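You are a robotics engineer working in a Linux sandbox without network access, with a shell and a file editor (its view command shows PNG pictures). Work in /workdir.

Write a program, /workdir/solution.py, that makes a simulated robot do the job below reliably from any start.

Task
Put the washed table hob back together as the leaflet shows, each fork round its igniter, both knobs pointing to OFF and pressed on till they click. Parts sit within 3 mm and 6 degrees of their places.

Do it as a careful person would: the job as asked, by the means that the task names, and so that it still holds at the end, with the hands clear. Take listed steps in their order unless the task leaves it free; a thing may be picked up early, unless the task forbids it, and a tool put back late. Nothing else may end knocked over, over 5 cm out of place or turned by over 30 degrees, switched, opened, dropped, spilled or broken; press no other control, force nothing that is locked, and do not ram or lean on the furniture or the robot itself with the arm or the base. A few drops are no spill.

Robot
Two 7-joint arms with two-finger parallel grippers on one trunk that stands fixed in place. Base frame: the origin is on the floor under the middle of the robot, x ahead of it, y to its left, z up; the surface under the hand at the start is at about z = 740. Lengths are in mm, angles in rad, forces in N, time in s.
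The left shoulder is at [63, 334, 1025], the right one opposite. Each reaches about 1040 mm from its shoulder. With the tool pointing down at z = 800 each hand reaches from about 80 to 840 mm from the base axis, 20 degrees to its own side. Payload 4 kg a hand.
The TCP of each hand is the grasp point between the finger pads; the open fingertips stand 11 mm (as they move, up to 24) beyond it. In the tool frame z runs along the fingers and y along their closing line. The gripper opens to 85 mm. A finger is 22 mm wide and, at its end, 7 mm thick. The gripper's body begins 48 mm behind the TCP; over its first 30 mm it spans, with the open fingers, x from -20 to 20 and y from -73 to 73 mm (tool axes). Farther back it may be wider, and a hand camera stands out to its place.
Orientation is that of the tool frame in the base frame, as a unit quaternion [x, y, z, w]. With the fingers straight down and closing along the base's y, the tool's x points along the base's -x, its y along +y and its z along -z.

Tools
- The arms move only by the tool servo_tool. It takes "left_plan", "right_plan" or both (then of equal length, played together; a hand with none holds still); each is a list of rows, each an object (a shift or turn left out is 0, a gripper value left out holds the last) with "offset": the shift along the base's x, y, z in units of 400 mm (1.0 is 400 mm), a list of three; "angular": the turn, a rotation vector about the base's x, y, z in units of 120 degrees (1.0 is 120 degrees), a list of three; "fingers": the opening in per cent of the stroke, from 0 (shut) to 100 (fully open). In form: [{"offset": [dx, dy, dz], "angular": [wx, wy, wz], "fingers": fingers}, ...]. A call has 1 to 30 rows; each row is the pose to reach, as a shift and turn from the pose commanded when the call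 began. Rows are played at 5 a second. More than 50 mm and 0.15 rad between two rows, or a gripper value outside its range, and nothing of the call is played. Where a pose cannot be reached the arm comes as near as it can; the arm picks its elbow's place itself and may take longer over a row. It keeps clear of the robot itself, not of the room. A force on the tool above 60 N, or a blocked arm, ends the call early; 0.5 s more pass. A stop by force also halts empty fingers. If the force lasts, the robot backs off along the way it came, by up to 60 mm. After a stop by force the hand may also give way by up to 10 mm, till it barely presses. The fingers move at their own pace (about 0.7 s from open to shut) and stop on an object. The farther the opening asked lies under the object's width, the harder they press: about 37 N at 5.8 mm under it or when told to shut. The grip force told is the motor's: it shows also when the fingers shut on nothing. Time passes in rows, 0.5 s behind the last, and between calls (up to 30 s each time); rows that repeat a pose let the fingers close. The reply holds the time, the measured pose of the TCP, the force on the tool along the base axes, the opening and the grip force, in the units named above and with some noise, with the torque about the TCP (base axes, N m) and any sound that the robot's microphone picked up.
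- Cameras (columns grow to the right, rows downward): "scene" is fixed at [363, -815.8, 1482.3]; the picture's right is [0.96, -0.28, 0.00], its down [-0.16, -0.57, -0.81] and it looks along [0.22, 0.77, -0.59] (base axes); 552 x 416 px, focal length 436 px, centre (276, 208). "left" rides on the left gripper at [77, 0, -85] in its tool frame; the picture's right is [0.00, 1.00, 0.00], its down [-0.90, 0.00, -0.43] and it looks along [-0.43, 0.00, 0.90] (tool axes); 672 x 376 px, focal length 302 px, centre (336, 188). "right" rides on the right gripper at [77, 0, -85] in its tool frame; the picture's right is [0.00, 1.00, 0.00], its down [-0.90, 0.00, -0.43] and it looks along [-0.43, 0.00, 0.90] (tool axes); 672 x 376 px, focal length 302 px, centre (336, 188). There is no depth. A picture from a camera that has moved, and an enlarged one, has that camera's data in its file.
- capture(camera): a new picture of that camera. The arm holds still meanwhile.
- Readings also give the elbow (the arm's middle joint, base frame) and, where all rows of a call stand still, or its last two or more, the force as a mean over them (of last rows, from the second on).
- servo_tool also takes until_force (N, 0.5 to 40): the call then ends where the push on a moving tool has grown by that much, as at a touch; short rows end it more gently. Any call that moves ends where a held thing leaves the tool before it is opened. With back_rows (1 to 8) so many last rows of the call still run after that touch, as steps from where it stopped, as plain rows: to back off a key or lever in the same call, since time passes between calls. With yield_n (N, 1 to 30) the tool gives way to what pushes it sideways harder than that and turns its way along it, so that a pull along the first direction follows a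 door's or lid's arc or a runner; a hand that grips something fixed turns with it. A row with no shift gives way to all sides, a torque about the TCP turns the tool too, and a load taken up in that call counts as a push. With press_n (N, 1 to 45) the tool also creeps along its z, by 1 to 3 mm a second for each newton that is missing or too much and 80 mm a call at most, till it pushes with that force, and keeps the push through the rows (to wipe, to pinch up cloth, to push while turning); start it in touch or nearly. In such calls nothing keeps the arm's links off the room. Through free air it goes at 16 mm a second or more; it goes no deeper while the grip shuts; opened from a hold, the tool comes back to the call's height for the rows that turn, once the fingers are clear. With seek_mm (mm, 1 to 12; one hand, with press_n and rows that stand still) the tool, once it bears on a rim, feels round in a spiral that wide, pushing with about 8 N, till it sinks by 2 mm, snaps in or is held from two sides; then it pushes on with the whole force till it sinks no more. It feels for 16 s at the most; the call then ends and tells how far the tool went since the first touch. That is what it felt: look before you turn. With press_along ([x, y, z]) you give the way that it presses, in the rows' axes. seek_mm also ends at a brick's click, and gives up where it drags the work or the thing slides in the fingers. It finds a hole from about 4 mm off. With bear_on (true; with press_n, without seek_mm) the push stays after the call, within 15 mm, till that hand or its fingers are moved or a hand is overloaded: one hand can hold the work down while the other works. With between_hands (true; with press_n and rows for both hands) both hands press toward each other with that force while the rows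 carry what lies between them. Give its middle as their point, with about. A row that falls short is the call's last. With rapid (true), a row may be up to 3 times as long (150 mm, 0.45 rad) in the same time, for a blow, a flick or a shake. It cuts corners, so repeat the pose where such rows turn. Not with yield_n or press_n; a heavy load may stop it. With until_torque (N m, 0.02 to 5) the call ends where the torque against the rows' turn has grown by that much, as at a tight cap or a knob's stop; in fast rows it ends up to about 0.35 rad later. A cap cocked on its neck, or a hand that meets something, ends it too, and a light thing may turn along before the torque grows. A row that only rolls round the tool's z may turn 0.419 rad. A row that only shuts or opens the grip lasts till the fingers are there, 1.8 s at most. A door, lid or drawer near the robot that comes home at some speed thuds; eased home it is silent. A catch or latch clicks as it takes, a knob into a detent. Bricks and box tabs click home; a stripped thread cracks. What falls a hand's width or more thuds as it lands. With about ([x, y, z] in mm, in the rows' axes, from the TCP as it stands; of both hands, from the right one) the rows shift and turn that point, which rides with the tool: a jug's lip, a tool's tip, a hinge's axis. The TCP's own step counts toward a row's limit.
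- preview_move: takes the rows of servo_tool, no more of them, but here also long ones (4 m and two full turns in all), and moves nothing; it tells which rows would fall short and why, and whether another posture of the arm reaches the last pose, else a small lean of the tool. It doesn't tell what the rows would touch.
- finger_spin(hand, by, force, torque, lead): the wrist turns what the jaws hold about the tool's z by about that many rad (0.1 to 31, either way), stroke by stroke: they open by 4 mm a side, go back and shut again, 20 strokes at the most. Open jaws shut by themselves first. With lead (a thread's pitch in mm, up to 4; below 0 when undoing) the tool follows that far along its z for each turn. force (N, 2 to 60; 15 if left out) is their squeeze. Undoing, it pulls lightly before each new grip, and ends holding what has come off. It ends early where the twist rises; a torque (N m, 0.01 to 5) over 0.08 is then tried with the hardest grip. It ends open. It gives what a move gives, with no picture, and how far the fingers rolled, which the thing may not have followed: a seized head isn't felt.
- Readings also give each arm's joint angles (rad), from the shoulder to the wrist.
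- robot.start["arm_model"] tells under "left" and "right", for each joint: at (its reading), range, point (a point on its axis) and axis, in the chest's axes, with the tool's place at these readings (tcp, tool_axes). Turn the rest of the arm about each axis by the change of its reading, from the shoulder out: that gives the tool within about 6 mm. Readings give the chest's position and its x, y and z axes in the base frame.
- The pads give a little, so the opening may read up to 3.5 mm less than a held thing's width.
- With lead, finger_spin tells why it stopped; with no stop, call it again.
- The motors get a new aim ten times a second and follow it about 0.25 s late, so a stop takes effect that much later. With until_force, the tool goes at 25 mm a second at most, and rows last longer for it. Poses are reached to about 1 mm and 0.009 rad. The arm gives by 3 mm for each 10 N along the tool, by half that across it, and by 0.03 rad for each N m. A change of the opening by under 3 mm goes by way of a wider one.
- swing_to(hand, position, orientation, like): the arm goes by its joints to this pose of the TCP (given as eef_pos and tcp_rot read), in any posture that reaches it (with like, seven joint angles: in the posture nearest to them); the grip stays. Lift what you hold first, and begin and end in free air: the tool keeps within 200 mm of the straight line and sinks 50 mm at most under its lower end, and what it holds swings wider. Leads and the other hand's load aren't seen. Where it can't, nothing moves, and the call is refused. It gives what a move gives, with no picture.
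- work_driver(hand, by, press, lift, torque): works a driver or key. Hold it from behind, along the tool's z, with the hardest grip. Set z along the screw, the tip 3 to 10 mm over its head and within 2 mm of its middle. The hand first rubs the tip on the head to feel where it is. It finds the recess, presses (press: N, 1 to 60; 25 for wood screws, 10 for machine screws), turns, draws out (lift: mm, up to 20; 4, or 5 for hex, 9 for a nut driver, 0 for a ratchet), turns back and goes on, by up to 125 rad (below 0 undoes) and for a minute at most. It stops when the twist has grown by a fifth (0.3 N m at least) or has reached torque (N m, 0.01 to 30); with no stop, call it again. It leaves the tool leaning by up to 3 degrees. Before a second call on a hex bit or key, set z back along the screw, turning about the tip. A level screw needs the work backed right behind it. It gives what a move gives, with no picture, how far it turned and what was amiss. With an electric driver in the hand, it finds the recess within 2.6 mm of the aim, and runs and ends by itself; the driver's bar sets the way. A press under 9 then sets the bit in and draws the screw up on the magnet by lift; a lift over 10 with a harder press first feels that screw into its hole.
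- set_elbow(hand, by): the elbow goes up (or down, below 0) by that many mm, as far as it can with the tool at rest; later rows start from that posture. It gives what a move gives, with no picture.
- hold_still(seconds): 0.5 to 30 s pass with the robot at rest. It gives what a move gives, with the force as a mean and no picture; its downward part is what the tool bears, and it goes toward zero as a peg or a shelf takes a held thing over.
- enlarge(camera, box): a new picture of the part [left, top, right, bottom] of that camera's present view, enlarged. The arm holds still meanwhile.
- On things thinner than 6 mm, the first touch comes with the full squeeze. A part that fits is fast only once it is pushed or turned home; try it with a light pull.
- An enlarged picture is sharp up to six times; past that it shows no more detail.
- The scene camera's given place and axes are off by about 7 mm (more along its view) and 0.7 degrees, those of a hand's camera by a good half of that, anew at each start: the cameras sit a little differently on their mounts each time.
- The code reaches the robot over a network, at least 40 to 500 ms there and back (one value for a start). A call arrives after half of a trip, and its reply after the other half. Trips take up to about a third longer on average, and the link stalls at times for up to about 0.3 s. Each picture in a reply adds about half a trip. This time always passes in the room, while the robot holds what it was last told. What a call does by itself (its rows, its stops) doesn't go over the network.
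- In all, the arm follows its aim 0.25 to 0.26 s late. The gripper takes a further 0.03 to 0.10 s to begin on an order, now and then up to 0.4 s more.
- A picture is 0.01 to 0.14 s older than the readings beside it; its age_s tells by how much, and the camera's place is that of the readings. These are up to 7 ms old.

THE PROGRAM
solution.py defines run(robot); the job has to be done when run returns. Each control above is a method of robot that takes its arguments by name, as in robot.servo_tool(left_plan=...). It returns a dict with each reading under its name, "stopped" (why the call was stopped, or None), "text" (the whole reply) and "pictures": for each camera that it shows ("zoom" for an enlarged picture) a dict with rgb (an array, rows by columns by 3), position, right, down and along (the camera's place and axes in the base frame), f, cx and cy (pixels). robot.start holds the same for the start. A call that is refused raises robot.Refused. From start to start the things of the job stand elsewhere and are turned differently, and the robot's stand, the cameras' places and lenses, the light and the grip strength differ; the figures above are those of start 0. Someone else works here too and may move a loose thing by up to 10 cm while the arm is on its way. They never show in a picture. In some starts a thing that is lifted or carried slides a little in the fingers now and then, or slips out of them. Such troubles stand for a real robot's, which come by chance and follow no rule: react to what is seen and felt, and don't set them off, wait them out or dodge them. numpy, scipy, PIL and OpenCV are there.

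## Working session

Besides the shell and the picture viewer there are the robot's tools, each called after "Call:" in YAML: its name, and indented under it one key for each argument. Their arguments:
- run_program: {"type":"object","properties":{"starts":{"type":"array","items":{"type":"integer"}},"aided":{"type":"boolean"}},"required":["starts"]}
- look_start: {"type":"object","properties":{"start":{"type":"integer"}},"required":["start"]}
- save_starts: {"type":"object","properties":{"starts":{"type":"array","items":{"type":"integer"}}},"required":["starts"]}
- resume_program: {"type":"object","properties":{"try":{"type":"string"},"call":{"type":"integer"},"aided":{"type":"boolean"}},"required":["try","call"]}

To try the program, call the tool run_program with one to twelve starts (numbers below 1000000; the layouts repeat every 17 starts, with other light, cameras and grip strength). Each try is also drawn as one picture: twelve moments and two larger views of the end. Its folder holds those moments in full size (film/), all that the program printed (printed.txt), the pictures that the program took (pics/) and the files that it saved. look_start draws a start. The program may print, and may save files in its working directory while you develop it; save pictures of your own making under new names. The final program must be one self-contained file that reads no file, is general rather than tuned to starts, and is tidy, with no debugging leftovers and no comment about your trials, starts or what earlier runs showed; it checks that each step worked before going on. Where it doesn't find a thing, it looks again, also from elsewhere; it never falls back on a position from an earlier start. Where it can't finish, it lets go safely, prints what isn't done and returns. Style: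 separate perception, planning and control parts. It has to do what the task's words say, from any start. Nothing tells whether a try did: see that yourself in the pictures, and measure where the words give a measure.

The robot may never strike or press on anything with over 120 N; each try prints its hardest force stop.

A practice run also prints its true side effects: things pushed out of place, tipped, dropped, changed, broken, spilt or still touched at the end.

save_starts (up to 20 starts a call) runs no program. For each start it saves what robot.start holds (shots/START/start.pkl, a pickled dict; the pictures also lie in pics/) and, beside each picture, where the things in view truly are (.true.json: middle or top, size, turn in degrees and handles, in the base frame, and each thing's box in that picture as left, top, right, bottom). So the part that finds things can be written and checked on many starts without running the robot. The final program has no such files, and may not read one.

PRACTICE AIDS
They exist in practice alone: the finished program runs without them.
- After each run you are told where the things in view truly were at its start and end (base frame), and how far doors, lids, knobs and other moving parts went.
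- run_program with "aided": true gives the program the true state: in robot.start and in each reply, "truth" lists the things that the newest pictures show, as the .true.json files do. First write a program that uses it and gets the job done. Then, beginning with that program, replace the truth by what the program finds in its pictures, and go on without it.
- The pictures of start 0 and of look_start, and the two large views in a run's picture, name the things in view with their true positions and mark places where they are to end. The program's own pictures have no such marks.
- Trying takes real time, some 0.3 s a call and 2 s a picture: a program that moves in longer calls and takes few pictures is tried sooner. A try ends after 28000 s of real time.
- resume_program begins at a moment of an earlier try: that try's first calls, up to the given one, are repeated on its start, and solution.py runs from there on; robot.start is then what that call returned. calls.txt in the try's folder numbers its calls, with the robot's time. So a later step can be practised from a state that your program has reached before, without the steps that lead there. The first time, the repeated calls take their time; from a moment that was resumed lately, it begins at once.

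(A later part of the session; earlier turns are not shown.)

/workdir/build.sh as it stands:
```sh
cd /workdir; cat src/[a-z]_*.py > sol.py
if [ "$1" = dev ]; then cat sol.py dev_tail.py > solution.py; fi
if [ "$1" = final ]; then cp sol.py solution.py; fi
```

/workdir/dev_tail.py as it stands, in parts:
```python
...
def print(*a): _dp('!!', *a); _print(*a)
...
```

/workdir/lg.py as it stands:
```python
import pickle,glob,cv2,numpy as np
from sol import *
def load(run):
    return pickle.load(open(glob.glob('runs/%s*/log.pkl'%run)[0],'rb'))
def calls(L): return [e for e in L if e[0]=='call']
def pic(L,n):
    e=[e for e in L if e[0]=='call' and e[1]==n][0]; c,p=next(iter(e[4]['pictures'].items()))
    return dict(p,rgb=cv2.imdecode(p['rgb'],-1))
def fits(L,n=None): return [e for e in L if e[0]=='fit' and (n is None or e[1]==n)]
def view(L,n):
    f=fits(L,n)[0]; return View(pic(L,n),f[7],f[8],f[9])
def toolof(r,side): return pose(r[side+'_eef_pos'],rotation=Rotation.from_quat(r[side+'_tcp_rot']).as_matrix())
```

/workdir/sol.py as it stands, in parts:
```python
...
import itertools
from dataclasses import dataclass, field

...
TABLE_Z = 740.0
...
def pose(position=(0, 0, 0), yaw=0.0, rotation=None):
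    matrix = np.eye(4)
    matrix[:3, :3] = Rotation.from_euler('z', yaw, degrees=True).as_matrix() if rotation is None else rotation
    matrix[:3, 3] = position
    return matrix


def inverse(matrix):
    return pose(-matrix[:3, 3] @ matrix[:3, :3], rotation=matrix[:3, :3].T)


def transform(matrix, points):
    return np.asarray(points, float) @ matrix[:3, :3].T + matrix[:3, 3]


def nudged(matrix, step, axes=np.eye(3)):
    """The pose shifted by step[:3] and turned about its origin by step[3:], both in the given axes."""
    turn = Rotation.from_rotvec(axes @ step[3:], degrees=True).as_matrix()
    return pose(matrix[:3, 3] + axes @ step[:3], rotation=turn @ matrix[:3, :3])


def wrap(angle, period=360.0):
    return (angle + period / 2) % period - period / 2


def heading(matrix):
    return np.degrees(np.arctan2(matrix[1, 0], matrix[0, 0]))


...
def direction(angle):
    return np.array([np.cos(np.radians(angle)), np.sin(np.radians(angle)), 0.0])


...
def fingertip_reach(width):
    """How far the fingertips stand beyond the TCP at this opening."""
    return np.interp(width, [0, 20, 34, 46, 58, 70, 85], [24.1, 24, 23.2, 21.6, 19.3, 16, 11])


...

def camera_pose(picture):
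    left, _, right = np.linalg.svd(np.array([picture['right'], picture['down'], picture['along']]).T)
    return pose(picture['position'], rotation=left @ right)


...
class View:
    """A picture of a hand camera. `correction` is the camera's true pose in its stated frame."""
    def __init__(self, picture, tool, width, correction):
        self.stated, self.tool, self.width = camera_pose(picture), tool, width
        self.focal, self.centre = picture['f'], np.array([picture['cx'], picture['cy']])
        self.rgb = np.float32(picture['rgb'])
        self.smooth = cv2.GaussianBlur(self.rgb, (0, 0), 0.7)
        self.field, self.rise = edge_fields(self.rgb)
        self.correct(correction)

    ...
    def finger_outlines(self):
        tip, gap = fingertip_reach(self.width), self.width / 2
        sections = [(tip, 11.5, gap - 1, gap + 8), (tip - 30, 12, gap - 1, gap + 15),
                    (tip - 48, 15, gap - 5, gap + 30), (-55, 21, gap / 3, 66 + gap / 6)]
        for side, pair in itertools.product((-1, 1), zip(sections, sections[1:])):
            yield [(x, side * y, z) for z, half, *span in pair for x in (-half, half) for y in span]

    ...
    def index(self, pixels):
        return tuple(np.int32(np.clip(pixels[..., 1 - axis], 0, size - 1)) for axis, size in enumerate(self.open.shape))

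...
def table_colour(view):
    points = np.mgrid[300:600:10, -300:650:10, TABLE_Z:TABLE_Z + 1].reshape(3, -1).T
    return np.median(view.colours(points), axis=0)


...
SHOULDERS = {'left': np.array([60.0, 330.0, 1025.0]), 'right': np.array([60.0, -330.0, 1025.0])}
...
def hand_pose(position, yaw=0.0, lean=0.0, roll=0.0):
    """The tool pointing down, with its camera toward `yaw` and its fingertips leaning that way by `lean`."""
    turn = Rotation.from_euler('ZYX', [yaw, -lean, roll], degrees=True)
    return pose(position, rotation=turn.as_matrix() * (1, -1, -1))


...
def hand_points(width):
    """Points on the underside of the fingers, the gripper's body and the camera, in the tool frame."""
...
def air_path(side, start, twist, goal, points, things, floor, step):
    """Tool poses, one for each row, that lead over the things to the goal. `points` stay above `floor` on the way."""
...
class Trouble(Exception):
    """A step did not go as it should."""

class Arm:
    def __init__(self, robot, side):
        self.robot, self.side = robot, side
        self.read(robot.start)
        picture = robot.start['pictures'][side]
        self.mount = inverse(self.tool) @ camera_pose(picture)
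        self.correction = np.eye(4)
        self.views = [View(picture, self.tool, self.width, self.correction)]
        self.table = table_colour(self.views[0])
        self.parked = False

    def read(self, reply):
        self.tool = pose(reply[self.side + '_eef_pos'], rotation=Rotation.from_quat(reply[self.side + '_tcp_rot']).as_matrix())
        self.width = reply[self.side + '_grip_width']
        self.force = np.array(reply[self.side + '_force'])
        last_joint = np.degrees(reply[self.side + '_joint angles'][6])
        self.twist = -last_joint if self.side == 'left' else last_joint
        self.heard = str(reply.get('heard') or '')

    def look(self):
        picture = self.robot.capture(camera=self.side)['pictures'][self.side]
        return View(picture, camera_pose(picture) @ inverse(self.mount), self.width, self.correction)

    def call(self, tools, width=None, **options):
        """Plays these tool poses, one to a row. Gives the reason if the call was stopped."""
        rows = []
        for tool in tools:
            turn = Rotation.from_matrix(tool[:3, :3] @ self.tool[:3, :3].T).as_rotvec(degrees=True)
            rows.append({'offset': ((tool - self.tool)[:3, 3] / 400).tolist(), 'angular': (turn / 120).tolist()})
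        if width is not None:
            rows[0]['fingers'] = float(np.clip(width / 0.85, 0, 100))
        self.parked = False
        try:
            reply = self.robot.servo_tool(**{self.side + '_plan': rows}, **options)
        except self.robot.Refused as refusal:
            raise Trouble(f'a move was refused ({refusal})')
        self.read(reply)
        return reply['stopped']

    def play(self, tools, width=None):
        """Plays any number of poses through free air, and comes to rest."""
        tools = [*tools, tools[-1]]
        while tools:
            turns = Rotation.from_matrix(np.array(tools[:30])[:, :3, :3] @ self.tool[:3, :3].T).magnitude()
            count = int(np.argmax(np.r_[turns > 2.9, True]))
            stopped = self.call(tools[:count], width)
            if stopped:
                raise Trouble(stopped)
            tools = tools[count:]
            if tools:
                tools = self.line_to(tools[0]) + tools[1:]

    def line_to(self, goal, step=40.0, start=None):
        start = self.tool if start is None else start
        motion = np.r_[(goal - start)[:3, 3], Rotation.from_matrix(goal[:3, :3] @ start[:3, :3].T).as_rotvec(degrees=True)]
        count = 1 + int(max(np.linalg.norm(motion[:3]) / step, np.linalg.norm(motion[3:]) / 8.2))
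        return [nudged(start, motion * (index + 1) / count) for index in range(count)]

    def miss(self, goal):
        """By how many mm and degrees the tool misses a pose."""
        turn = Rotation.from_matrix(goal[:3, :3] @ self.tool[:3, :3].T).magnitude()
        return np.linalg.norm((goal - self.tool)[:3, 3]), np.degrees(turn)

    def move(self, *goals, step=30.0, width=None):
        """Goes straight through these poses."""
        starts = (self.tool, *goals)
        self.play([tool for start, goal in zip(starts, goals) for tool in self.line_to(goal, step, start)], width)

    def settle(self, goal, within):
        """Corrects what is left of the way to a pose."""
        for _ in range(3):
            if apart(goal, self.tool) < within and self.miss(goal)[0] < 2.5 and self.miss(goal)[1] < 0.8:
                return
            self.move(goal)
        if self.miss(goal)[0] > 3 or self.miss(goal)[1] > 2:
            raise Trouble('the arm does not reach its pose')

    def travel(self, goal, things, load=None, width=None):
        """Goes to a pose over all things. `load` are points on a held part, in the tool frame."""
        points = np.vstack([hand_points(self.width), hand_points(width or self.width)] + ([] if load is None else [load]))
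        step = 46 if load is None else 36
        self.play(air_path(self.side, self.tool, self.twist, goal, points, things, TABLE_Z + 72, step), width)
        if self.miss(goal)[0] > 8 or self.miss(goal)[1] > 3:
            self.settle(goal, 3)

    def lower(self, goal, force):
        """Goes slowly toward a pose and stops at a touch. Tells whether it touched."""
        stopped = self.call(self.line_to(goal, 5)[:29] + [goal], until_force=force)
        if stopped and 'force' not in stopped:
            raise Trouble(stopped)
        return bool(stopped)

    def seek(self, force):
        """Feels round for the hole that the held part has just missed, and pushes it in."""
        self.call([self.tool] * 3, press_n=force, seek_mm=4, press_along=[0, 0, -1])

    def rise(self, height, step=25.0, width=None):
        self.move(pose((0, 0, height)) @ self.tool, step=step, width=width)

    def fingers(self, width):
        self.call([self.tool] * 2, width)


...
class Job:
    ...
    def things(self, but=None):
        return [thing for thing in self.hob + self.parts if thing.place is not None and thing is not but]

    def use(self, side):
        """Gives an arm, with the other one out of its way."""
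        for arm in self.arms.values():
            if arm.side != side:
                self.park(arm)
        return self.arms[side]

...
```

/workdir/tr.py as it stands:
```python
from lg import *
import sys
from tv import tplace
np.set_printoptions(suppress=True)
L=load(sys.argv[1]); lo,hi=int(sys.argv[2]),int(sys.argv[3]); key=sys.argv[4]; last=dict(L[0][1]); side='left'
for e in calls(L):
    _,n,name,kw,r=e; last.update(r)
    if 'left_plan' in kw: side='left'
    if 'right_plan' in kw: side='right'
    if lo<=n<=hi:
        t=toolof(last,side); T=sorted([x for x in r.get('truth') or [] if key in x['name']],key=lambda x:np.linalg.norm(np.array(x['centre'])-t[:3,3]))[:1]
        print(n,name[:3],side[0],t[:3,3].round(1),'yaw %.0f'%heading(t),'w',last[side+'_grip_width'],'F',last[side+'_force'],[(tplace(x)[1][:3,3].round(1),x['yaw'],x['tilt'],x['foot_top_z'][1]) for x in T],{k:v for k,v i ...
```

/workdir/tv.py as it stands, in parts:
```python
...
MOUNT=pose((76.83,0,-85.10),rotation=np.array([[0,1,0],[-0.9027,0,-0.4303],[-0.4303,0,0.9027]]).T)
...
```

```bash
cd /workdir && cat > sl.py <<'E'
from lg import *
import sys
from tv import tplace
np.set_printoptions(suppress=True)
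for run in sys.argv[1:]:
    L=load(run); last=dict(L[0][1]); held={s:None for s in SHOULDERS}; n_l=0
    for e in calls(L):
        _,n,name,kw,r=e; last.update(r)
        if name!='servo_tool': continue
        s='left' if 'left_plan' in kw else 'right'; f=kw[s+'_plan'][0].get('fingers'); t=toolof(last,s)
        T=[x for x in r.get('truth') or [] if x['name']!='table hob']
        def mid(x): return np.array(x['centre'])
        if f is not None and f>0 and last[s+'_gripper_force']<3: held[s]=None; continue
        if last[s+'_gripper_force']>5 and held[s] is None and T:
            x=min(T,key=lambda x:np.linalg.norm(mid(x)-t[:3,3]-t[:3,2]*15)-(60 if x['name'] in('drip pan','pan support') else 0)); held[s]=[x['name'],transform(inverse(t),mid(x)),wrap(x['yaw']-heading(t)),x['tilt'],mid(x)]; n_l+=1; continue
        if held[s]:
            c=[x for x in T if x['name']==held[s][0]]
            if not c: continue
            x=min(c,key=lambda x:np.linalg.norm(transform(inverse(t),mid(x))-held[s][1])); p=transform(inverse(t),mid(x)); y=wrap(x['yaw']-heading(t))
            d=p-held[s][1]; dy=wrap(y-held[s][2]); dt=x['tilt']-held[s][3]
            if np.abs(d).max()>1.9 or abs(dy)>2.2 or abs(dt)>2: print(run,n,x['name'],'d',d.round(1),'dyaw %.0f dtilt %d'%(dy,dt),'rows',len(kw[s+'_plan']),{k:v for k,v in kw.items() if 'plan' not in k},'w',last[s+'_grip_width'])
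            held[s][1:4]=p,y,x['tilt']
    print(run,'grips',n_l)
E
python3 sl.py 017_start6 018_start0 018_start1 018_start3 018_start12; cut -c1-120 runs/014_start1/printed.txt
```

```text
017_start6 134 large flame cover d [ 0.7 -0.1 -0.2] dyaw -0 dtilt 3 rows 3 {} w 60.1
017_start6 138 large flame cover d [-0.   0.3  0.2] dyaw -0 dtilt -3 rows 5 {'until_force': 7} w 60.1
017_start6 grips 12
018_start0 42 drip pan d [ 2.1 13.8 11.4] dyaw 3 dtilt 6 rows 4 {} w 5.9
018_start0 101 drip pan d [-0.9  1.4 18.8] dyaw 0 dtilt 0 rows 4 {} w 57.9
018_start0 102 drip pan d [22.5  0.3 17. ] dyaw 1 dtilt 0 rows 4 {} w 57.9
018_start0 104 drip pan d [-19.4  -3.  -19.6] dyaw -0 dtilt 0 rows 3 {} w 57.9
018_start0 105 drip pan d [-2.   2.1 -0.3] dyaw -0 dtilt 0 rows 2 {} w 57.9
018_start0 107 drip pan d [  0.5  -0.3 -16.1] dyaw -1 dtilt 0 rows 6 {'until_force': 7} w 57.9
018_start0 133 drip pan d [-3.8  2.  19.4] dyaw 0 dtilt 0 rows 4 {} w 45.6
018_start0 134 drip pan d [26.5 -2.7 19.7] dyaw 0 dtilt 0 rows 4 {} w 45.6
018_start0 136 drip pan d [-24.8  -1.2 -20.7] dyaw 0 dtilt 0 rows 3 {} w 45.6
018_start0 137 drip pan d [ 0.4  1.3 -2.8] dyaw 0 dtilt 0 rows 2 {} w 45.6
018_start0 139 drip pan d [  2.4  -0.4 -15.7] dyaw 1 dtilt 0 rows 5 {'until_force': 7} w 45.6
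018_start0 grips 15
018_start1 70 large burner head d [ 0.5 -0.   0.4] dyaw 4 dtilt 0 rows 16 {} w 57.8
018_start1 75 large burner head d [ 0.1 -0.5 -2.2] dyaw 2 dtilt 12 rows 5 {'until_force': 7} w 57.8
018_start1 grips 3
018_start3 41 drip pan d [-5.7  0.3  8. ] dyaw 6 dtilt 9 rows 4 {} w 32.3
018_start3 218 pan support d [-1.8  0.2  8.7] dyaw -0 dtilt 6 rows 4 {} w 6.9
018_start3 219 pan support d [-1.9 -0.1  8. ] dyaw -1 dtilt 6 rows 4 {} w 6.9
018_start3 221 pan support d [-3.5  0.3  8.8] dyaw 1 dtilt -7 rows 5 {} w 6.9
018_start3 223 pan support d [ 1.2  0.2 -3.4] dyaw 1 dtilt -5 rows 3 {'press_n': 10, 'seek_mm': 4, 'press_along': [0, 0, -1]} w 6.9
018_start3 232 pan support d [-2.4  0.5  9.5] dyaw -1 dtilt 7 rows 4 {} w 6.7
018_start3 233 pan support d [-2.7  0.   8. ] dyaw -0 dtilt 5 rows 4 {} w 6.7
018_start3 235 pan support d [-1.5 -0.1  3.7] dyaw 1 dtilt -10 rows 5 {} w 6.7
018_start3 grips 17
018_start12 39 drip pan d [-1.3  1.1 40.4] dyaw 3 dtilt 0 rows 19 {} w 0.2
018_start12 grips 1
r4 ph 9 touch 0.1 w 35.3 35.3 35.3 Fz 4.4 shift [0. 0.]
r4 ph 12 touch -0.1 w 34.9 34.9 34.9 Fz 3.3 shift [ 1. -1.]
r4 ph 13 touch 0.2 w 35.1 35.1 35.1 Fz 5.8 shift [ 1. -1.]
r4 ph 15 touch 0.4 w 36.1 35.7 35.7 Fz 2.5 shift [ 1. -1.]
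r4 ph 17 touch 0.0 w 36.5 36.5 36.5 Fz 3.1 shift [0. 0.]
r4 ph 19 touch 0.0 w 36.4 36.4 36.4 Fz 3.8 shift [1. 0.]
r4 ph 21 touch 0.0 w 36.7 36.7 36.7 Fz 3.7 shift [ 1. -1.]
r4 ph 2 touch 0.2 w 36.6 36.6 36.6 Fz 3.4 shift [1. 0.]
r4 ph 4 touch 0.2 w 36.5 36.5 36.5 Fz 2.5 shift [1. 1.]
r4 ph 4 touch 0.2 w 36.6 36.6 36.6 Fz 2.3 shift [1. 1.]
r4 ph 6 touch 0.1 w 36.1 36.1 36.1 Fz 2.8 shift [ 1. -1.]
r4 ph 10 touch 0.2 w 35.1 35.1 35.1 Fz 3.6 shift [0. 1.]
r7 ph 10 touch 0.1 w 35.0 35.0 0.0 Fz 3.6 shift [50.  3.]
r7 ph 15 touch 0.5 w 36.1 36.1 36.1 Fz 5.5 shift [ 1. -2.]
r7 ph 17 touch 0.1 w 37.0 37.0 0.0 Fz 3.4 shift [13. -3.]
r7 ph 20 touch 0.3 w 37.1 37.1 37.1 Fz 2.7 shift [1. 0.]
r7 ph 22 touch 0.0 w 36.6 36.6 36.6 Fz 3.3 shift [ 1. -1.]
r7 ph 2 touch 0.2 w 36.6 36.5 0.0 Fz 4.2 shift [-14.   0.]
r7 ph 4 touch 0.3 w 36.7 36.7 36.5 Fz 2.3 shift [1. 0.]
r7 ph 6 touch 0.2 w 37.0 36.5 36.5 Fz 2.4 shift [1. 0.]
r7 ph 8 touch 0.2 w 35.8 35.8 35.8 Fz 5.1 shift [ 1. -1.]
r7 ph 10 touch 0.2 w 35.3 35.3 35.3 Fz 4.7 shift [1. 0.]
r7 ph 12 touch 0.1 w 35.3 35.3 35.3 Fz 1.4 shift [1. 1.]
r7 ph 14 touch 0.2 w 35.9 35.9 0.0 Fz 2.7 shift [36. 43.]
r0 ph 13 touch -0.2 w 34.7 34.7 0.1 Fz 5.0 shift [24. 10.]
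r0 ph 10 touch -0.1 w 34.8 34.8 34.8 Fz 6.3 shift [-1.  1.]
r0 ph 13 touch -0.2 w 34.7 34.7 34.7 Fz 5.2 shift [ 0. -1.]
r0 ph 16 touch 0.0 w 35.8 35.8 35.8 Fz 5.2 shift [ 0. -1.]
r0 ph 20 touch 0.0 w 36.3 36.3 36.3 Fz 3.4 shift [ 0. -2.]
r0 ph 2 touch -0.2 w 36.0 36.0 36.0 Fz 3.7 shift [-1. -1.]
r0 ph 4 touch 0.0 w 36.1 36.1 36.1 Fz 3.4 shift [-1.  0.]
r0 ph 6 touch 0.0 w 35.4 35.4 0.0 Fz 5.1 shift [25.  2.]
r4 l10 ph 6 touch 0.2 w 34.9 33.7 33.7 Fz 1.2 shift [-1. -4.]
r4 l10 ph 14 touch 0.6 w 33.9 33.9 0.0 Fz 4.4 shift [19.  2.]
r4 l10 ph 14 touch 0.4 w 34.0 34.0 34.0 Fz 2.0 shift [0. 0.]
r4 l10 ph 17 touch 0.2 w 34.3 34.2 34.2 Fz 2.6 shift [1. 1.]
r4 l10 ph 17 touch 0.4 w 34.3 34.3 34.3 Fz 2.2 shift [0. 1.]
r4 l10 ph 17 touch -0.1 w 34.3 0.0 0.0 Fz 3.0 shift [-16.  -2.]
r4 l10 ph 20 touch 0.3 w 35.2 0.0 0.0 Fz 3.9 shift [-17.   1.]
r4 l10 ph 21 touch 0.1 w 35.3 0.0 0.0 Fz 3.8 shift [-16.  -2.]
```

```bash
cd /workdir && python3 - <<'E'
s=open('src/e_control.py').read()
a=s.index('class Arm:')
s=s[:a]+'''class Arm:
    def __init__(self, robot, side):
        self.robot, self.side = robot, side
        self.read(robot.start)
        self.aim = self.tool            # the commanded pose, from which the rows of a call count
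        self.offsets = []               # of the camera's stated place against the hand's
        self.correction = np.eye(4)
        self.views = [self.view(robot.start['pictures'][side])]
        self.table = table_colour(self.views[0])
        self.parked = False

    def read(self, reply):
        turn = Rotation.from_quat(reply[self.side + '_tcp_rot'])
        self.tool = pose(reply[self.side + '_eef_pos'], rotation=turn.as_matrix())
        self.width = reply[self.side + '_grip_width']
        self.force = np.array(reply[self.side + '_force'])
        last_joint = np.degrees(reply[self.side + '_joint angles'][6])
        self.twist = -last_joint if self.side == 'left' else last_joint
        self.heard = str(reply.get('heard') or '')

    def view(self, picture):
        tool = camera_pose(picture) @ inverse(CAMERA_MOUNT)
        self.offsets.append((tool - self.tool)[:3, 3])
        return View(picture, pose(-np.median(self.offsets, axis=0)) @ tool, self.width, self.correction)

    def look(self):
        return self.view(self.robot.capture(camera=self.side)['pictures'][self.side])

    def call(self, tools, width=None, **options):
        """Plays these tool poses, one to a row. Gives the reason if the call was stopped."""
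        motions = [motion(self.aim, tool) for tool in tools]
        rows = [{'offset': (step[:3] / 400).tolist(), 'angular': (step[3:] / 120).tolist()} for step in motions]
        if width is not None:
            rows[0]['fingers'] = float(np.clip(width / 0.85, 0, 100))
        self.parked = False
        try:
            reply = self.robot.servo_tool(**{self.side + '_plan': rows}, **options)
        except self.robot.Refused as refusal:
            raise Trouble(f'a move was refused ({refusal})')
        self.read(reply)
        stopped = reply['stopped']
        if not stopped:
            self.aim = tools[-1]
        elif "row's line" in stopped:
            way = motions[-1][:3]
            self.aim = pose(way * (way @ (self.tool - tools[-1])[:3, 3]) / (way @ way + 1e-9)) @ tools[-1]
        else:
            self.aim = self.tool
        return stopped

    def play(self, tools, width=None):
        """Plays any number of poses through free air, and comes to rest at the last."""
        goal = tools[-1]
        tools = [*tools, goal]
        while tools:
            count = next((index for index, tool in enumerate(tools) if index == 30 or gap(self.aim, tool)[1] > 165), len(tools))
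            stopped = self.call(tools[:count], width)
            if stopped:
                raise Trouble(stopped)
            tools = tools[count:]
        for _ in range(2):
            shift, turn = gap(self.tool, goal)
            if shift < 2.5 and turn < 1.2:
                return
            self.aim = self.tool
            self.call(straight(self.aim, goal, 30) + [goal])
        shift, turn = gap(self.tool, goal)
        if shift > 4 or turn > 2:
            self.aim = self.tool
            raise Trouble('the arm does not reach its pose')

    def move(self, *goals, step=30.0, width=None):
        """Goes straight through these poses."""
        self.play([tool for start, goal in zip((self.aim, *goals), goals) for tool in straight(start, goal, step)], width)

    def travel(self, goal, things, load=None, width=None):
        """Goes to a pose over all things. `load` are points on a held part, in the tool frame."""
        points = np.vstack([hand_points(self.width), hand_points(width or self.width)] + ([] if load is None else [load]))
        step = 46 if load is None else 36
        self.play(air_path(self.side, self.aim, self.twist, goal, points, things, TABLE_Z + 72, step), width)

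    def lower(self, goal, force):
        """Goes slowly toward a pose and stops at a touch. Tells whether it touched."""
        stopped = self.call(straight(self.aim, goal, 5)[:29] + [goal], until_force=force)
        if stopped and 'force' not in stopped:
            raise Trouble(stopped)
        return bool(stopped)

    def seek(self, force):
        """Feels round for the hole that the held part has just missed, and pushes it in."""
        self.call([self.aim] * 3, press_n=force, seek_mm=4, press_along=[0, 0, -1])

    def rise(self, height, step=25.0, width=None):
        self.move(pose((0, 0, height)) @ self.aim, step=step, width=width)

    def fingers(self, width):
        self.call([self.aim] * 2, width)


'''
open('src/e_control.py','w').write(s)
s=open('src/a_head.py').read()
s=s.replace('''def wrap(''','''def motion(start, goal):
    """The step by which `nudged` turns the one pose into the other."""
    return np.r_[(goal - start)[:3, 3], Rotation.from_matrix(goal[:3, :3] @ start[:3, :3].T).as_rotvec(degrees=True)]


def gap(first, second):
    """By how many mm and degrees two poses differ."""
    return np.linalg.norm(motion(first, second).reshape(2, 3), axis=1)


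def straight(start, goal, step):
    """Evenly spaced poses after the start, up to the goal."""
    count = 1 + int(max(gap(start, goal) / (step, 8.2)))
    return [nudged(start, motion(start, goal) * (index + 1) / count) for index in range(count)]


def wrap(''').replace("import dataclass, field","import dataclass")
open('src/a_head.py','w').write(s)
s=open('src/c_perception.py').read()
s=s.replace('''def camera_pose(picture):''','''CAMERA_MOUNT = pose((76.85, 0, -85), rotation=Rotation.from_euler('xz', [-25.5, 90], degrees=True).as_matrix())


def camera_pose(picture):''')
s=s.replace("self.stated, self.tool, self.width = camera_pose(picture), tool, width","self.stated, self.tool, self.width = tool @ CAMERA_MOUNT, tool, width")
s=s.replace("tip, gap = fingertip_reach(self.width), self.width / 2","tip, half = fingertip_reach(self.width), self.width / 2")
s=s.replace("""        sections = [(tip, 11.5, gap - 1, gap + 8), (tip - 30, 12, gap - 1, gap + 15),
                    (tip - 48, 15, gap - 5, gap + 30), (-55, 21, gap / 3, 66 + gap / 6)]""","""        sections = [(tip, 11.5, half - 1, half + 8), (tip - 30, 12, half - 1, half + 15),
                    (tip - 48, 15, half - 5, half + 30), (-55, 21, half / 3, 66 + half / 6)]""")
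s=s.replace("for z, half, *span in pair for x in (-half, half) for y in span]","for z, wide, *span in pair for x in (-wide, wide) for y in span]")
open('src/c_perception.py','w').write(s)
E
grep -n "row's line" -m1 -o runs/015_start6/printed.txt; python3 - <<'E'
import sys; sys.path.insert(0,'/workdir')
import os; os.chdir('/workdir')
from lg import *
import re,collections
c=collections.Counter()
for run in ['018_start0','018_start3','018_start1','018_start12']:
    for e in calls(load(run)):
        if e[4].get('stopped'): c[re.sub(r'\d+|left|right','',e[4]['stopped'])]+=1
for k,v in c.items(): print(v,k)
E
sh build.sh; python3 -c "
from sol import *
from tv import MOUNT
print(gap(MOUNT,CAMERA_MOUNT))"
```

```text
5:row's line
5:row's line
33 stopped in row  ( hand): the force on the tool changed by as much as was asked; the commanded pose now lies on the row's line, as far along as the tool got
3 stopped in row  ( hand): it sank and bears again, or is held from two sides; the commanded pose is now the measured one
1 stopped in row  ( hand): the held thing  the tool; the commanded pose is now the measured one
[0.10198039 0.01374619]
```

```bash
cd /workdir && cat > x1.py <<'E'


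def run(robot):
    np.set_printoptions(suppress=True, precision=1)
    job = Job(robot); T = robot.start['truth']
    side = 'left'; arm = job.use(side)
    def pan(r): return max([t for t in r['truth'] if t['name'] == 'drip pan'], key=lambda t: t['centre'][1])
    def see(): return pan(robot.hold_still(seconds=0.5))
    t = pan(robot.start)
    arm.travel(hand_pose((t['centre'][0] - 110, t['centre'][1], 950), 0), [], width=14)
    robot.capture(camera=side); t = see()
    out = []
    def trial(phi, roll, w, shake=True):
        nonlocal t
        c = np.array(t['centre'], float); y0 = t['yaw']
        yaw = phi - 90                       # pinch at bearing phi from the centre; tool y = -(yaw+90) -> toward the centre
        zt = max((w / 2 + 7) * np.sin(np.radians(roll)), 2.0)
        s, co = np.sin(np.radians(roll)), np.cos(np.radians(roll))
        # outer pad 3 mm off the rim's edge (77.5, 8.5)
        rt = 77.5 + ((3 - w / 2) - (8.5 - zt) * s) / co
        tip = np.r_[c[:2], 740 + zt] + rt * direction(phi)
        at = lambda r: hand_pose(tip, yaw, 0, -r) @ pose((0, 0, -24.05))
        g = at(roll)
        arm.travel(pose((0, 0, 15)) @ g @ pose((0, 0, -15)), [], width=w)
        arm.move(g @ pose((0, 0, -13)))
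        arm.lower(g @ pose((0, 0, 4)), 3); d = (arm.tool - g)[2, 3]; q = arm.aim
        arm.fingers(0); w0 = arm.width; F = arm.force; t0 = see()
        arm.rise(40, step=15); w1 = arm.width; t1 = see()
        arm.rise(55, step=20); w2 = arm.width; t2 = see()
        up = arm.aim
        lev = pose((0, 0, 95)) @ pose((q - g)[:3, 3]) @ at(38)
        arm.move(lev); t3 = see(); w3 = arm.width
        if len(out) % 3 == 0: robot.capture(camera=side)
        rel3 = transform(inverse(arm.tool), t3['centre'])
        arm.play([pose(o) @ lev for o in ((0, 0, 35), (40, 0, 35), (80, 0, 35), (40, 0, 35), (0, 25, 35), (0, 0, 35), (0, 0, 0))])
        t4 = see(); w4 = arm.width; rel4 = transform(inverse(arm.tool), t4['centre'])
        arm.move(pose((0, 0, -80)) @ lev, step=20)
        arm.lower(pose((0, 0, -100)) @ lev, 5); t5 = see(); d5 = (arm.tool - lev)[2, 3] + 95
        arm.call([pose((0, 0, 1.5)) @ arm.aim] * 2, 9); arm.move(arm.aim @ pose((0, 0, -20))); t = see()
        print('roll', roll, 'ph %.0f' % ((phi - y0) % 22.5), 'touch %.1f' % d, 'w', w0, w1, w2, w3, w4, 'Fz', F[2], 'tilt', t0['tilt'], t1['tilt'], t2['tilt'], t3['tilt'], t4['tilt'], t5['tilt'],
              'rel', rel3, rel4 - rel3, 'down %.1f' % d5, np.array(t5['centre']) - c, np.array(t['centre']) - c, 'dyaw', t['yaw'] - y0)
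        out.append(1)
    for roll, w in ((15, 14), (22, 12), (8, 16)):
        for phi in range(215, 237, 4):
            try: trial(phi, roll, w)
            except Trouble as e:
                print('roll', roll, 'trouble', e); arm.fingers(20); arm.rise(60); robot.capture(camera=side); t = see()
E
cat sol.py x1.py > solution.py; python3 -c "
from sol import *
print(hand_pose((0,0,0),215-90,0,-15).round(2), direction(215))"
```

```text
[[-0.57  0.79  0.21  0.  ]
 [ 0.82  0.55  0.15  0.  ]
 [ 0.    0.26 -0.97  0.  ]
 [ 0.    0.    0.    1.  ]] [-0.81915204 -0.57357644  0.        ]
```

Call:
run_program:
  starts: [1,12]
  aided: true

```text
start 1: the program ran to its end; ended at 462 s after 360 calls; force stops 0; side effects: none; picture: runs/019_start1/film.png
truly, at the start (base frame, mm): table hob middle [718.0, 31.0, 780.0], turned 82.0 degrees; drip pan middle [520.0, 468.0, 745.0], turned -14.0 degrees; large burner head middle [392.0, 264.0, 751.0], turned 153.0 degrees; large flame ring middle [571.0, 320.0, 745.0], turned -117.0 degrees; large flame cover middle [397.0, 166.0, 747.0], turned -98.0 degrees; pan support middle [755.0, 436.0, 770.0], turned -48.0 degrees; drip pan middle [473.0, -303.0, 745.0], turned -109.0 degrees; small burner head middle [479.0, -145.0, 751.0], turned 25.0 degrees; small flame ring middle [373.0, -6.0, 745.0], turned -74.0 degrees; small flame cover middle [434.0, 80.0, 747.0], turned 42.0 degrees; pan support middle [805.0, -372.0, 770.0], turned 116.0 degrees; hob knob middle [513.0, 171.0, 754.0], turned 106.0 degrees; hob knob middle [462.0, -2.0, 754.0], turned 172.0 degrees
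truly, at the end (base frame, mm): table hob middle [718.0, 31.0, 780.0], turned 82.0 degrees; drip pan middle [438.0, 402.0, 745.0], turned 10.0 degrees; large burner head middle [392.0, 264.0, 751.0], turned 153.0 degrees; large flame ring middle [571.0, 320.0, 745.0], turned -117.0 degrees; large flame cover middle [397.0, 166.0, 747.0], turned -98.0 degrees; pan support middle [755.0, 436.0, 770.0], turned -48.0 degrees; drip pan middle [473.0, -303.0, 745.0], turned -109.0 degrees; small burner head middle [479.0, -145.0, 751.0], turned 25.0 degrees; small flame ring middle [373.0, -6.0, 745.0], turned -74.0 degrees; small flame cover middle [434.0, 80.0, 747.0], turned 42.0 degrees; pan support middle [805.0, -372.0, 770.0], turned 116.0 degrees; hob knob middle [513.0, 171.0, 754.0], turned 106.0 degrees; hob knob middle [462.0, -2.0, 754.0], turned 172.0 degrees
roll 15 trouble the arm does not reach its pose
roll 15 trouble the arm does not reach its pose
roll 15 trouble the arm does not reach its pose
roll 15 ph 14 touch -0.4 w 4.3 2.2 2.2 2.2 2.7 Fz 0.6 tilt 0 16 21 2 1 1 rel [ 2.5 56.8 65.9] [ 1.1 -0.3  0.3] down 1.3 [-4.  1.  2.] [-4.  1.  0.] dyaw 3.0
roll 15 ph 15 touch -0.4 w 5.4 3.3 2.4 3.4 3.4 Fz 0.9 tilt 0 17 20 2 1 1 rel [ 4.  57.  65.7] [-0.7 -1.2  0.8] down 1.1 [-5.  1.  2.] [-5.  1.  0.] dyaw 3.0
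roll 15 ph 16 touch -0.2 w 5.1 3.3 3.3 3.3 3.3 Fz 0.2 tilt 0 16 20 2 1 3 rel [ 3.  56.1 66.4] [-0.8  0.1  0.1] down 1.2 [-3.  1.  4.] [-3.  1.  0.] dyaw 4.0
roll 22 trouble the arm does not reach its pose
roll 22 trouble the arm does not reach its pose
roll 22 trouble the arm does not reach its pose
roll 22 trouble the arm does not reach its pose
roll 22 ph 4 touch -0.8 w 4.7 4.2 4.2 4.2 4.2 Fz 0.1 tilt 0 13 14 1 1 1 rel [-1.8 56.9 66.7] [-0.  -0.7  1. ] down 0.6 [ 3. -3.  1.] [ 3. -3.  0.] dyaw -2.0
roll 22 ph 10 touch -0.7 w 3.3 2.5 3.2 3.2 3.2 Fz 2.5 tilt 0 16 17 2 3 0 rel [-1.6 54.3 69.8] [-0.1 -0.5  1.1] down 0.9 [ 0. -2.  0.] [ 0. -2.  0.] dyaw -1.0
roll 8 trouble the arm does not reach its pose
roll 8 trouble the arm does not reach its pose
roll 8 trouble the arm does not reach its pose
roll 8 ph 18 touch -0.0 w 7.5 4.8 4.0 4.0 4.0 Fz 0.9 tilt 0 16 26 3 2 2 rel [ 2.7 57.7 63.9] [0.  0.  0.7] down 7.8 [-2.  0.  9.] [-2.  1.  0.] dyaw 2.0
roll 8 ph 20 touch -0.0 w 7.5 5.1 3.9 3.9 3.9 Fz 0.7 tilt 0 16 27 3 3 2 rel [ 1.1 57.9 63.5] [1.  0.2 0.4] down 2.6 [-1.  1.  4.] [-1.  2.  0.] dyaw 2.0
roll 8 ph 0 touch -0.2 w 8.1 5.3 4.4 4.4 4.4 Fz 1.6 tilt 0 16 27 2 3 2 rel [ 0.2 57.4 63.3] [-0.4  0.6  0.9] down 2.5 [-2. -2.  4.] [-1. -1.  0.] dyaw 0.0

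start 12: the program ran to its end; ended at 326 s after 264 calls; force stops 0; side effects: none; picture: runs/019_start12/film.png
truly, at the start (base frame, mm): table hob middle [713.0, 65.0, 780.0], turned -84.0 degrees; drip pan middle [448.0, 525.0, 745.0], turned 17.0 degrees; large burner head middle [393.0, 295.0, 751.0], turned -120.0 degrees; large flame ring middle [374.0, 179.0, 745.0], turned 171.0 degrees; large flame cover middle [403.0, 50.0, 747.0], turned 121.0 degrees; pan support middle [756.0, 420.0, 770.0], turned 10.0 degrees; drip pan middle [467.0, -318.0, 745.0], turned -150.0 degrees; small burner head middle [488.0, -66.0, 751.0], turned 76.0 degrees; small flame ring middle [332.0, -66.0, 745.0], turned -101.0 degrees; small flame cover middle [481.0, 230.0, 747.0], turned 83.0 degrees; pan support middle [723.0, -308.0, 770.0], turned 111.0 degrees; hob knob middle [501.0, 327.0, 754.0], turned -81.0 degrees; hob knob middle [406.0, -148.0, 754.0], turned -52.0 degrees
truly, at the end (base frame, mm): table hob middle [713.0, 65.0, 780.0], turned -84.0 degrees; drip pan middle [397.0, 465.0, 745.0], turned 43.0 degrees; large burner head middle [393.0, 295.0, 751.0], turned -120.0 degrees; large flame ring middle [374.0, 179.0, 745.0], turned 171.0 degrees; large flame cover middle [403.0, 50.0, 747.0], turned 121.0 degrees; pan support middle [756.0, 420.0, 770.0], turned 10.0 degrees; drip pan middle [467.0, -318.0, 745.0], turned -150.0 degrees; small burner head middle [488.0, -66.0, 751.0], turned 76.0 degrees; small flame ring middle [332.0, -66.0, 745.0], turned -101.0 degrees; small flame cover middle [481.0, 230.0, 747.0], turned 83.0 degrees; pan support middle [723.0, -308.0, 770.0], turned 111.0 degrees; hob knob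 middle [501.0, 327.0, 754.0], turned -81.0 degrees; hob knob middle [406.0, -148.0, 754.0], turned -52.0 degrees
roll 15 trouble the arm does not reach its pose
roll 15 trouble stopped in row 4 (left hand): the held thing left the tool; the commanded pose is now the measured one
roll 15 trouble the arm does not reach its pose
roll 15 trouble the arm does not reach its pose
roll 15 trouble the arm does not reach its pose
roll 15 trouble the arm does not reach its pose
roll 22 trouble the arm does not reach its pose
roll 22 trouble the arm does not reach its pose
roll 22 trouble the arm does not reach its pose
roll 22 trouble the arm does not reach its pose
roll 22 trouble the arm does not reach its pose
roll 22 trouble the arm does not reach its pose
roll 8 trouble the arm does not reach its pose
roll 8 trouble the arm does not reach its pose
roll 8 trouble the arm does not reach its pose
roll 8 trouble the arm does not reach its pose
roll 8 trouble the arm does not reach its pose
roll 8 trouble the arm does not reach its pose
```

```bash
cd /workdir && sed -i 's/^def view(L,n):/def view(L,n,old=False):/' lg.py && python3 tr.py 017_start6 198 202 knob | cut -c1-210; python3 tr.py 018_start3 262 266 knob| cut -c1-210; python3 tr.py 018_start3 281 284 knob| cut -c1-210; grep -n 'knob\|spindle\|snap\|set_down\|went' runs/018_start0/dev.txt | tail -32 | cut -c1-150
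```

```text
198 cap r [507.3 141.1 856.9] yaw -4 w 12.2 F [-0.7, 0.0, 0.2] [(array([506., 141., 817.]), -94.0, 0, 845.0)] {}  
199 ser r [536.4 142.2 848.1] yaw -4 w 12.2 F [0.6, 0.2, -0.6] [(array([535., 142., 808.]), -94.0, 1, 838.0)] {}  
200 ser r [535.8 142.  841.8] yaw -3 w 12.2 F [-0.8, -0.9, 0.6] [(array([535., 141., 802.]), -94.0, 2, 831.0)] {'until_force': 16} R 5 (right hand): the force on the tool changed by as muc 
201 ser r [535.1 140.7 831.3] yaw -4 w 12.2 F [1.2, -0.6, 0.3] [(array([534., 141., 792.]), -94.0, 0, 821.0)] {'press_n': 16, 'seek_mm': 4, 'press_along': [0, 0, -1]} R 3 (right hand): it sank and bears again, 
202 ser r [535.  140.7 831.3] yaw -4 w 24.7 F [-0.3, 0.6, -0.2] [(array([534., 141., 792.]), -94.0, 0, 820.0)] {}  
262 cap l [569.9 199.8 856.4] yaw 2 w 11.9 F [-0.3, -0.3, -0.4] [(array([571., 200., 818.]), -88.0, 0, 846.0)] {}  
263 ser l [599.4 202.3 846.7] yaw 2 w 11.9 F [0.1, 0.4, -0.4] [(array([600., 202., 808.]), -88.0, 1, 837.0)] {}  
264 ser l [599.5 202.  842.9] yaw 2 w 11.9 F [-0.6, -0.2, -0.1] [(array([600., 202., 804.]), -88.0, 1, 833.0)] {'until_force': 16} R 5 (left hand): the force on the tool changed by as much 
265 ser l [597.8 200.1 830.6] yaw 2 w 11.9 F [-0.2, -0.7, 0.1] [(array([598., 200., 792.]), -88.0, 0, 821.0)] {'press_n': 16, 'seek_mm': 4, 'press_along': [0, 0, -1]} R 3 (left hand): it sank and bears again, o
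266 ser l [597.8 200.1 830.6] yaw 2 w 24.2 F [0.0, -0.4, -0.7] [(array([598., 200., 792.]), -88.0, 0, 820.0)] {}  
281 ser l [600.2 118.7 847.8] yaw -178 w 12.1 F [0.2, -0.3, 0.1] [(array([600., 119., 809.]), -88.0, 1, 837.0)] {}  
282 ser l [600.2 118.7 847.9] yaw -178 w 12.1 F [0.4, 0.6, -0.8] [(array([600., 119., 809.]), -88.0, 1, 837.0)] {}  
283 ser l [601.2 119.6 831.6] yaw -177 w 12.1 F [2.4, 1.3, 9.3] [(array([601., 120., 792.]), -88.0, 1, 821.0)] {'until_force': 16}  snap
284 ser l [601.4 119.8 831.5] yaw -177 w 24.0 F [0.5, 0.2, -0.1] [(array([601., 120., 792.]), -88.0, 0, 820.0)] {}  
14:   #59 set_down short 5.0 off [0.1 1.3] F[-0.4 -0.1  1.3]
24:   #74 set_down short 5.2 off [-1.1 -0.6] F[-1.1 -0.6  0.8]
34:   #91 set_down short -0.7 off [ 0.7 -1.2] F[0.2 3.  5.3]
44:   #107 set_down short -0.5 off [ 0.9 -0.3] F[-0.8 -1.9  3.9]
54:   #123 set_down short -1.3 off [0.8 0.4] F[ 0.  -2.5  4.5]
64:   #139 set_down short -1.2 off [ 0.4 -0.4] F[ 2.2 -0.8  3.6]
74:   #154 set_down short 0.4 off [ 0.9 -0.6] F[ 2.7 -0.6  3. ]
84:   #168 set_down short 0.4 off [ 1.6 -1.2] F[-0.9 -0.4  6.3]
94:   #182 set_down short -0.7 off [ 0.8 -1.3] F[2.8 1.2 2.1]
104:   #197 set_down short -0.6 off [0.2 0. ] F[ 0.6 -0.3  3.9]
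115:   #213 set_down short -0.1 off [ 1.2 -2.1] F[ 0.3 -0.2  5.1]
127:   #229 set_down short 2.0 off [ 1.3 -0. ] F[-1.1 -1.1  6.1]
133:   #236 fit_lying hob knob          q1.11 c1.00 d[0.1 0.5 0.0] r[0.0 0.0 -0.5] (347.5 496.1 740.0 h-167.5 t0.0)
134:436s hob knob left last=True cost 4.2 lean -0 from az30 d332 tw163 to az-14 d585 tw10
136:   #245 fit_held  hob knob          q1.27 c0.59 d[-1.2 0.3 3.2] r[0.3 1.6 -0.2] (595.8 190.5 815.8 h-4.2 t1.3)
137:   #245 fit_lying spindle           q0.99 c1.00 d[0.1 0.4 0.0] r[0.0 0.0 -0.5] (628.2 189.2 790.0 h-4.7 t0.0)
138:     call 250 {'until_force': 16} stopped: None heard: snap 
139:   #250 set_down short -2.8 off [ 0.2 -0.9] F[-7.8 -0.7 11.3]
140:   #253 fit_lying spindle           q0.00 c0.29 d[0.0 0.0 0.0] r[0.0 0.0 0.0] (628.2 189.2 790.0 h-4.7 t0.0)
141:   #253 fit_lying hob knob          q1.12 c1.00 d[-0.4 -0.3 0.0] r[0.0 0.0 0.3] (627.9 188.9 792.0 h-3.9 t0.0)
142:   #253 refine    hob knob          q1.12 c1.00 d[0.0 -0.1 0.2] r[-0.2 0.7 -0.4] (627.9 188.8 792.2 h-4.3 t0.7)
144:   #256 fit_lying hob knob          q1.01 c1.00 d[-0.6 0.1 0.0] r[0.0 0.0 1.3] (692.5 -148.1 740.0 h24.1 t0.0)
145:473s hob knob right last=True cost 1.1 lean 10 from az16 d655 tw8 to az38 d711 tw-42
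147:   #263 fit_held  hob knob          q1.14 c0.61 d[-0.7 -0.1 -0.4] r[-0.2 -0.4 -0.1] (598.3 110.0 819.6 h-4.1 t0.4)
148:   #263 fit_lying spindle           q0.96 c1.00 d[0.8 -0.9 0.0] r[0.0 0.0 0.2] (623.2 108.1 790.0 h-3.9 t0.0)
149:     call 266 {'until_force': 16} stopped: None heard: snap 
150:   #266 set_down short 0.6 off [-1.1  0.7] F[-2.  -2.4 10. ]
151:   #269 fit_lying spindle           q0.00 c0.29 d[0.0 0.0 0.0] r[0.0 0.0 0.0] (623.2 108.1 790.0 h-3.9 t0.0)
152:   #269 fit_lying hob knob          q1.12 c1.00 d[-0.1 -0.0 0.0] r[0.0 0.0 0.2] (623.1 108.1 792.0 h-3.9 t0.0)
153:   #269 refine    hob knob          q1.14 c1.00 d[0.0 -0.2 0.6] r[-0.5 0.7 -0.5] (623.1 107.9 792.6 h-4.3 t0.8)
```

```bash
cd /workdir && cat tp.py | head -50; cat t10.py | head -30
```

```text
from tv import *
import json,glob,time,sys
def layout(i):
    T={}
    for f in glob.glob(f'shots/{i}/pics/*.true.json'):
        for t in json.load(open(f))['things']:
            if t['name'] in SH: T[t['name'],tuple(t['centre'])]=t
    L=[tplace(t) for t in T.values()]
    hob=[p for s,p in L if s is HOB][0]
    return hob,[Thing(s,p) for s,p in L if s is not HOB]
SEAT={'pan':(50,0),'head':(57,180),'ring':(76,0),'cover':(81,0),'support':(50,45),'knob':(52,0)}
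if __name__=='__main__':
  for i in range(17):
    hob,parts=layout(i); things=hob_things(hob)+parts; P=Planner(); t0=time.time(); out=f'{i:2d} n={len(parts)} '
    for kind,(z,turn) in SEAT.items():
        for size in ('large','small'):
            at=hob@(SPINDLE_AT if kind=='knob' else BURNER_AT)[size]; seat=pose(np.r_[at[:2,3],740+z],heading(hob)+turn)
            c=[t for t in parts if not t.fixed and t.shape.kind==kind and (size in t.shape.name or kind in('pan','support','knob'))]
            if not c: out+=' ?'; continue
            t=min(c,key=lambda t:apart(t.place,seat)) if kind=='knob' else max(c,key=lambda t:t.place[1,3]*np.sign(seat[1,3]-hob[1,3]))
            tr,last=P.route(t.shape,t.place,seat,[o for o in things if o is not t])
            if tr is None: out+=' |NONE'
            else: out+=' |%s%s%2.0f %4.1f'%('' if last else '*',tr.side[0],polar(tr.side,tr.end@tr.grip.tool)[4],tr.cost)
            t.place=seat; t.fixed=True
    print(out,' %.1fs'%(time.time()-t0))
from tv import *
import time
C=pickle.load(open('data/cal.pkl','rb'))
for st in (1,2,5,8,10,16):
    D,T=pickle.load(open(f'runs/016_start{st}/survey.pkl','rb'))
    truth=[tplace(t) for t in T if t['name'] in SH]; hobT=[p for s,p in truth if s is HOB][0]
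    V=[mk(d[2],d[3]) for d in D]; t=time.time(); S=[]; hs=[]
    tab={h:table_colour(V[i]) for h,i in (('left',2),('right',8))}
    for i in (0,1,2,3,8,9):
        h=find_hob(V[i]); hs.append('-' if h is None else '%.0f/%.0f'%(apart(h,hobT),wrap(heading(h)-heading(hobT))))
        if h is not None: hob=h
    line=''
    for i in (0,1,2,3,8,9):
        F=find_parts(V[i],tab[D[i][0]],others=hob_things(hob)); S+=F
        for f in F:
            s,p=min(truth,key=lambda a:apart(a[1],f.place))
            if s is not f.shape or apart(p,f.place)>20: print('   FALSE',i,f.shape.name,s.name,f.place[:2,3].round(),round(quality(f),2))
    cnt=[sum(f.shape is s and apart(p,f.place)<20 for f in S) for s,p in truth if s is not HOB]
    print(st,hs,np.array(cnt),'t %.1f'%(time.time()-t))
    for h in ('left','right'):
        things=hob_things(hob)+[Thing(s,max([f for f in S if f.shape is s and apart(p,f.place)<20],key=lambda f:f.score*f.cover).place) for s,p in truth if s is not HOB]
        t=time.time(); c=calibrate([v for v,d in zip(V,D) if d[0]==h],things); c0=C[st,h][0]
        e=inverse(c0)@c
        print('  ',h,e[:3,3].round(2),Rotation.from_matrix(e[:3,:3]).as_rotvec(degrees=True).round(2),(things[0].place-hobT)[:2,3].round(1),round(wrap(heading(things[0].place)-heading(hobT)),2),'t %.1f'%(time.time()-t))
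```

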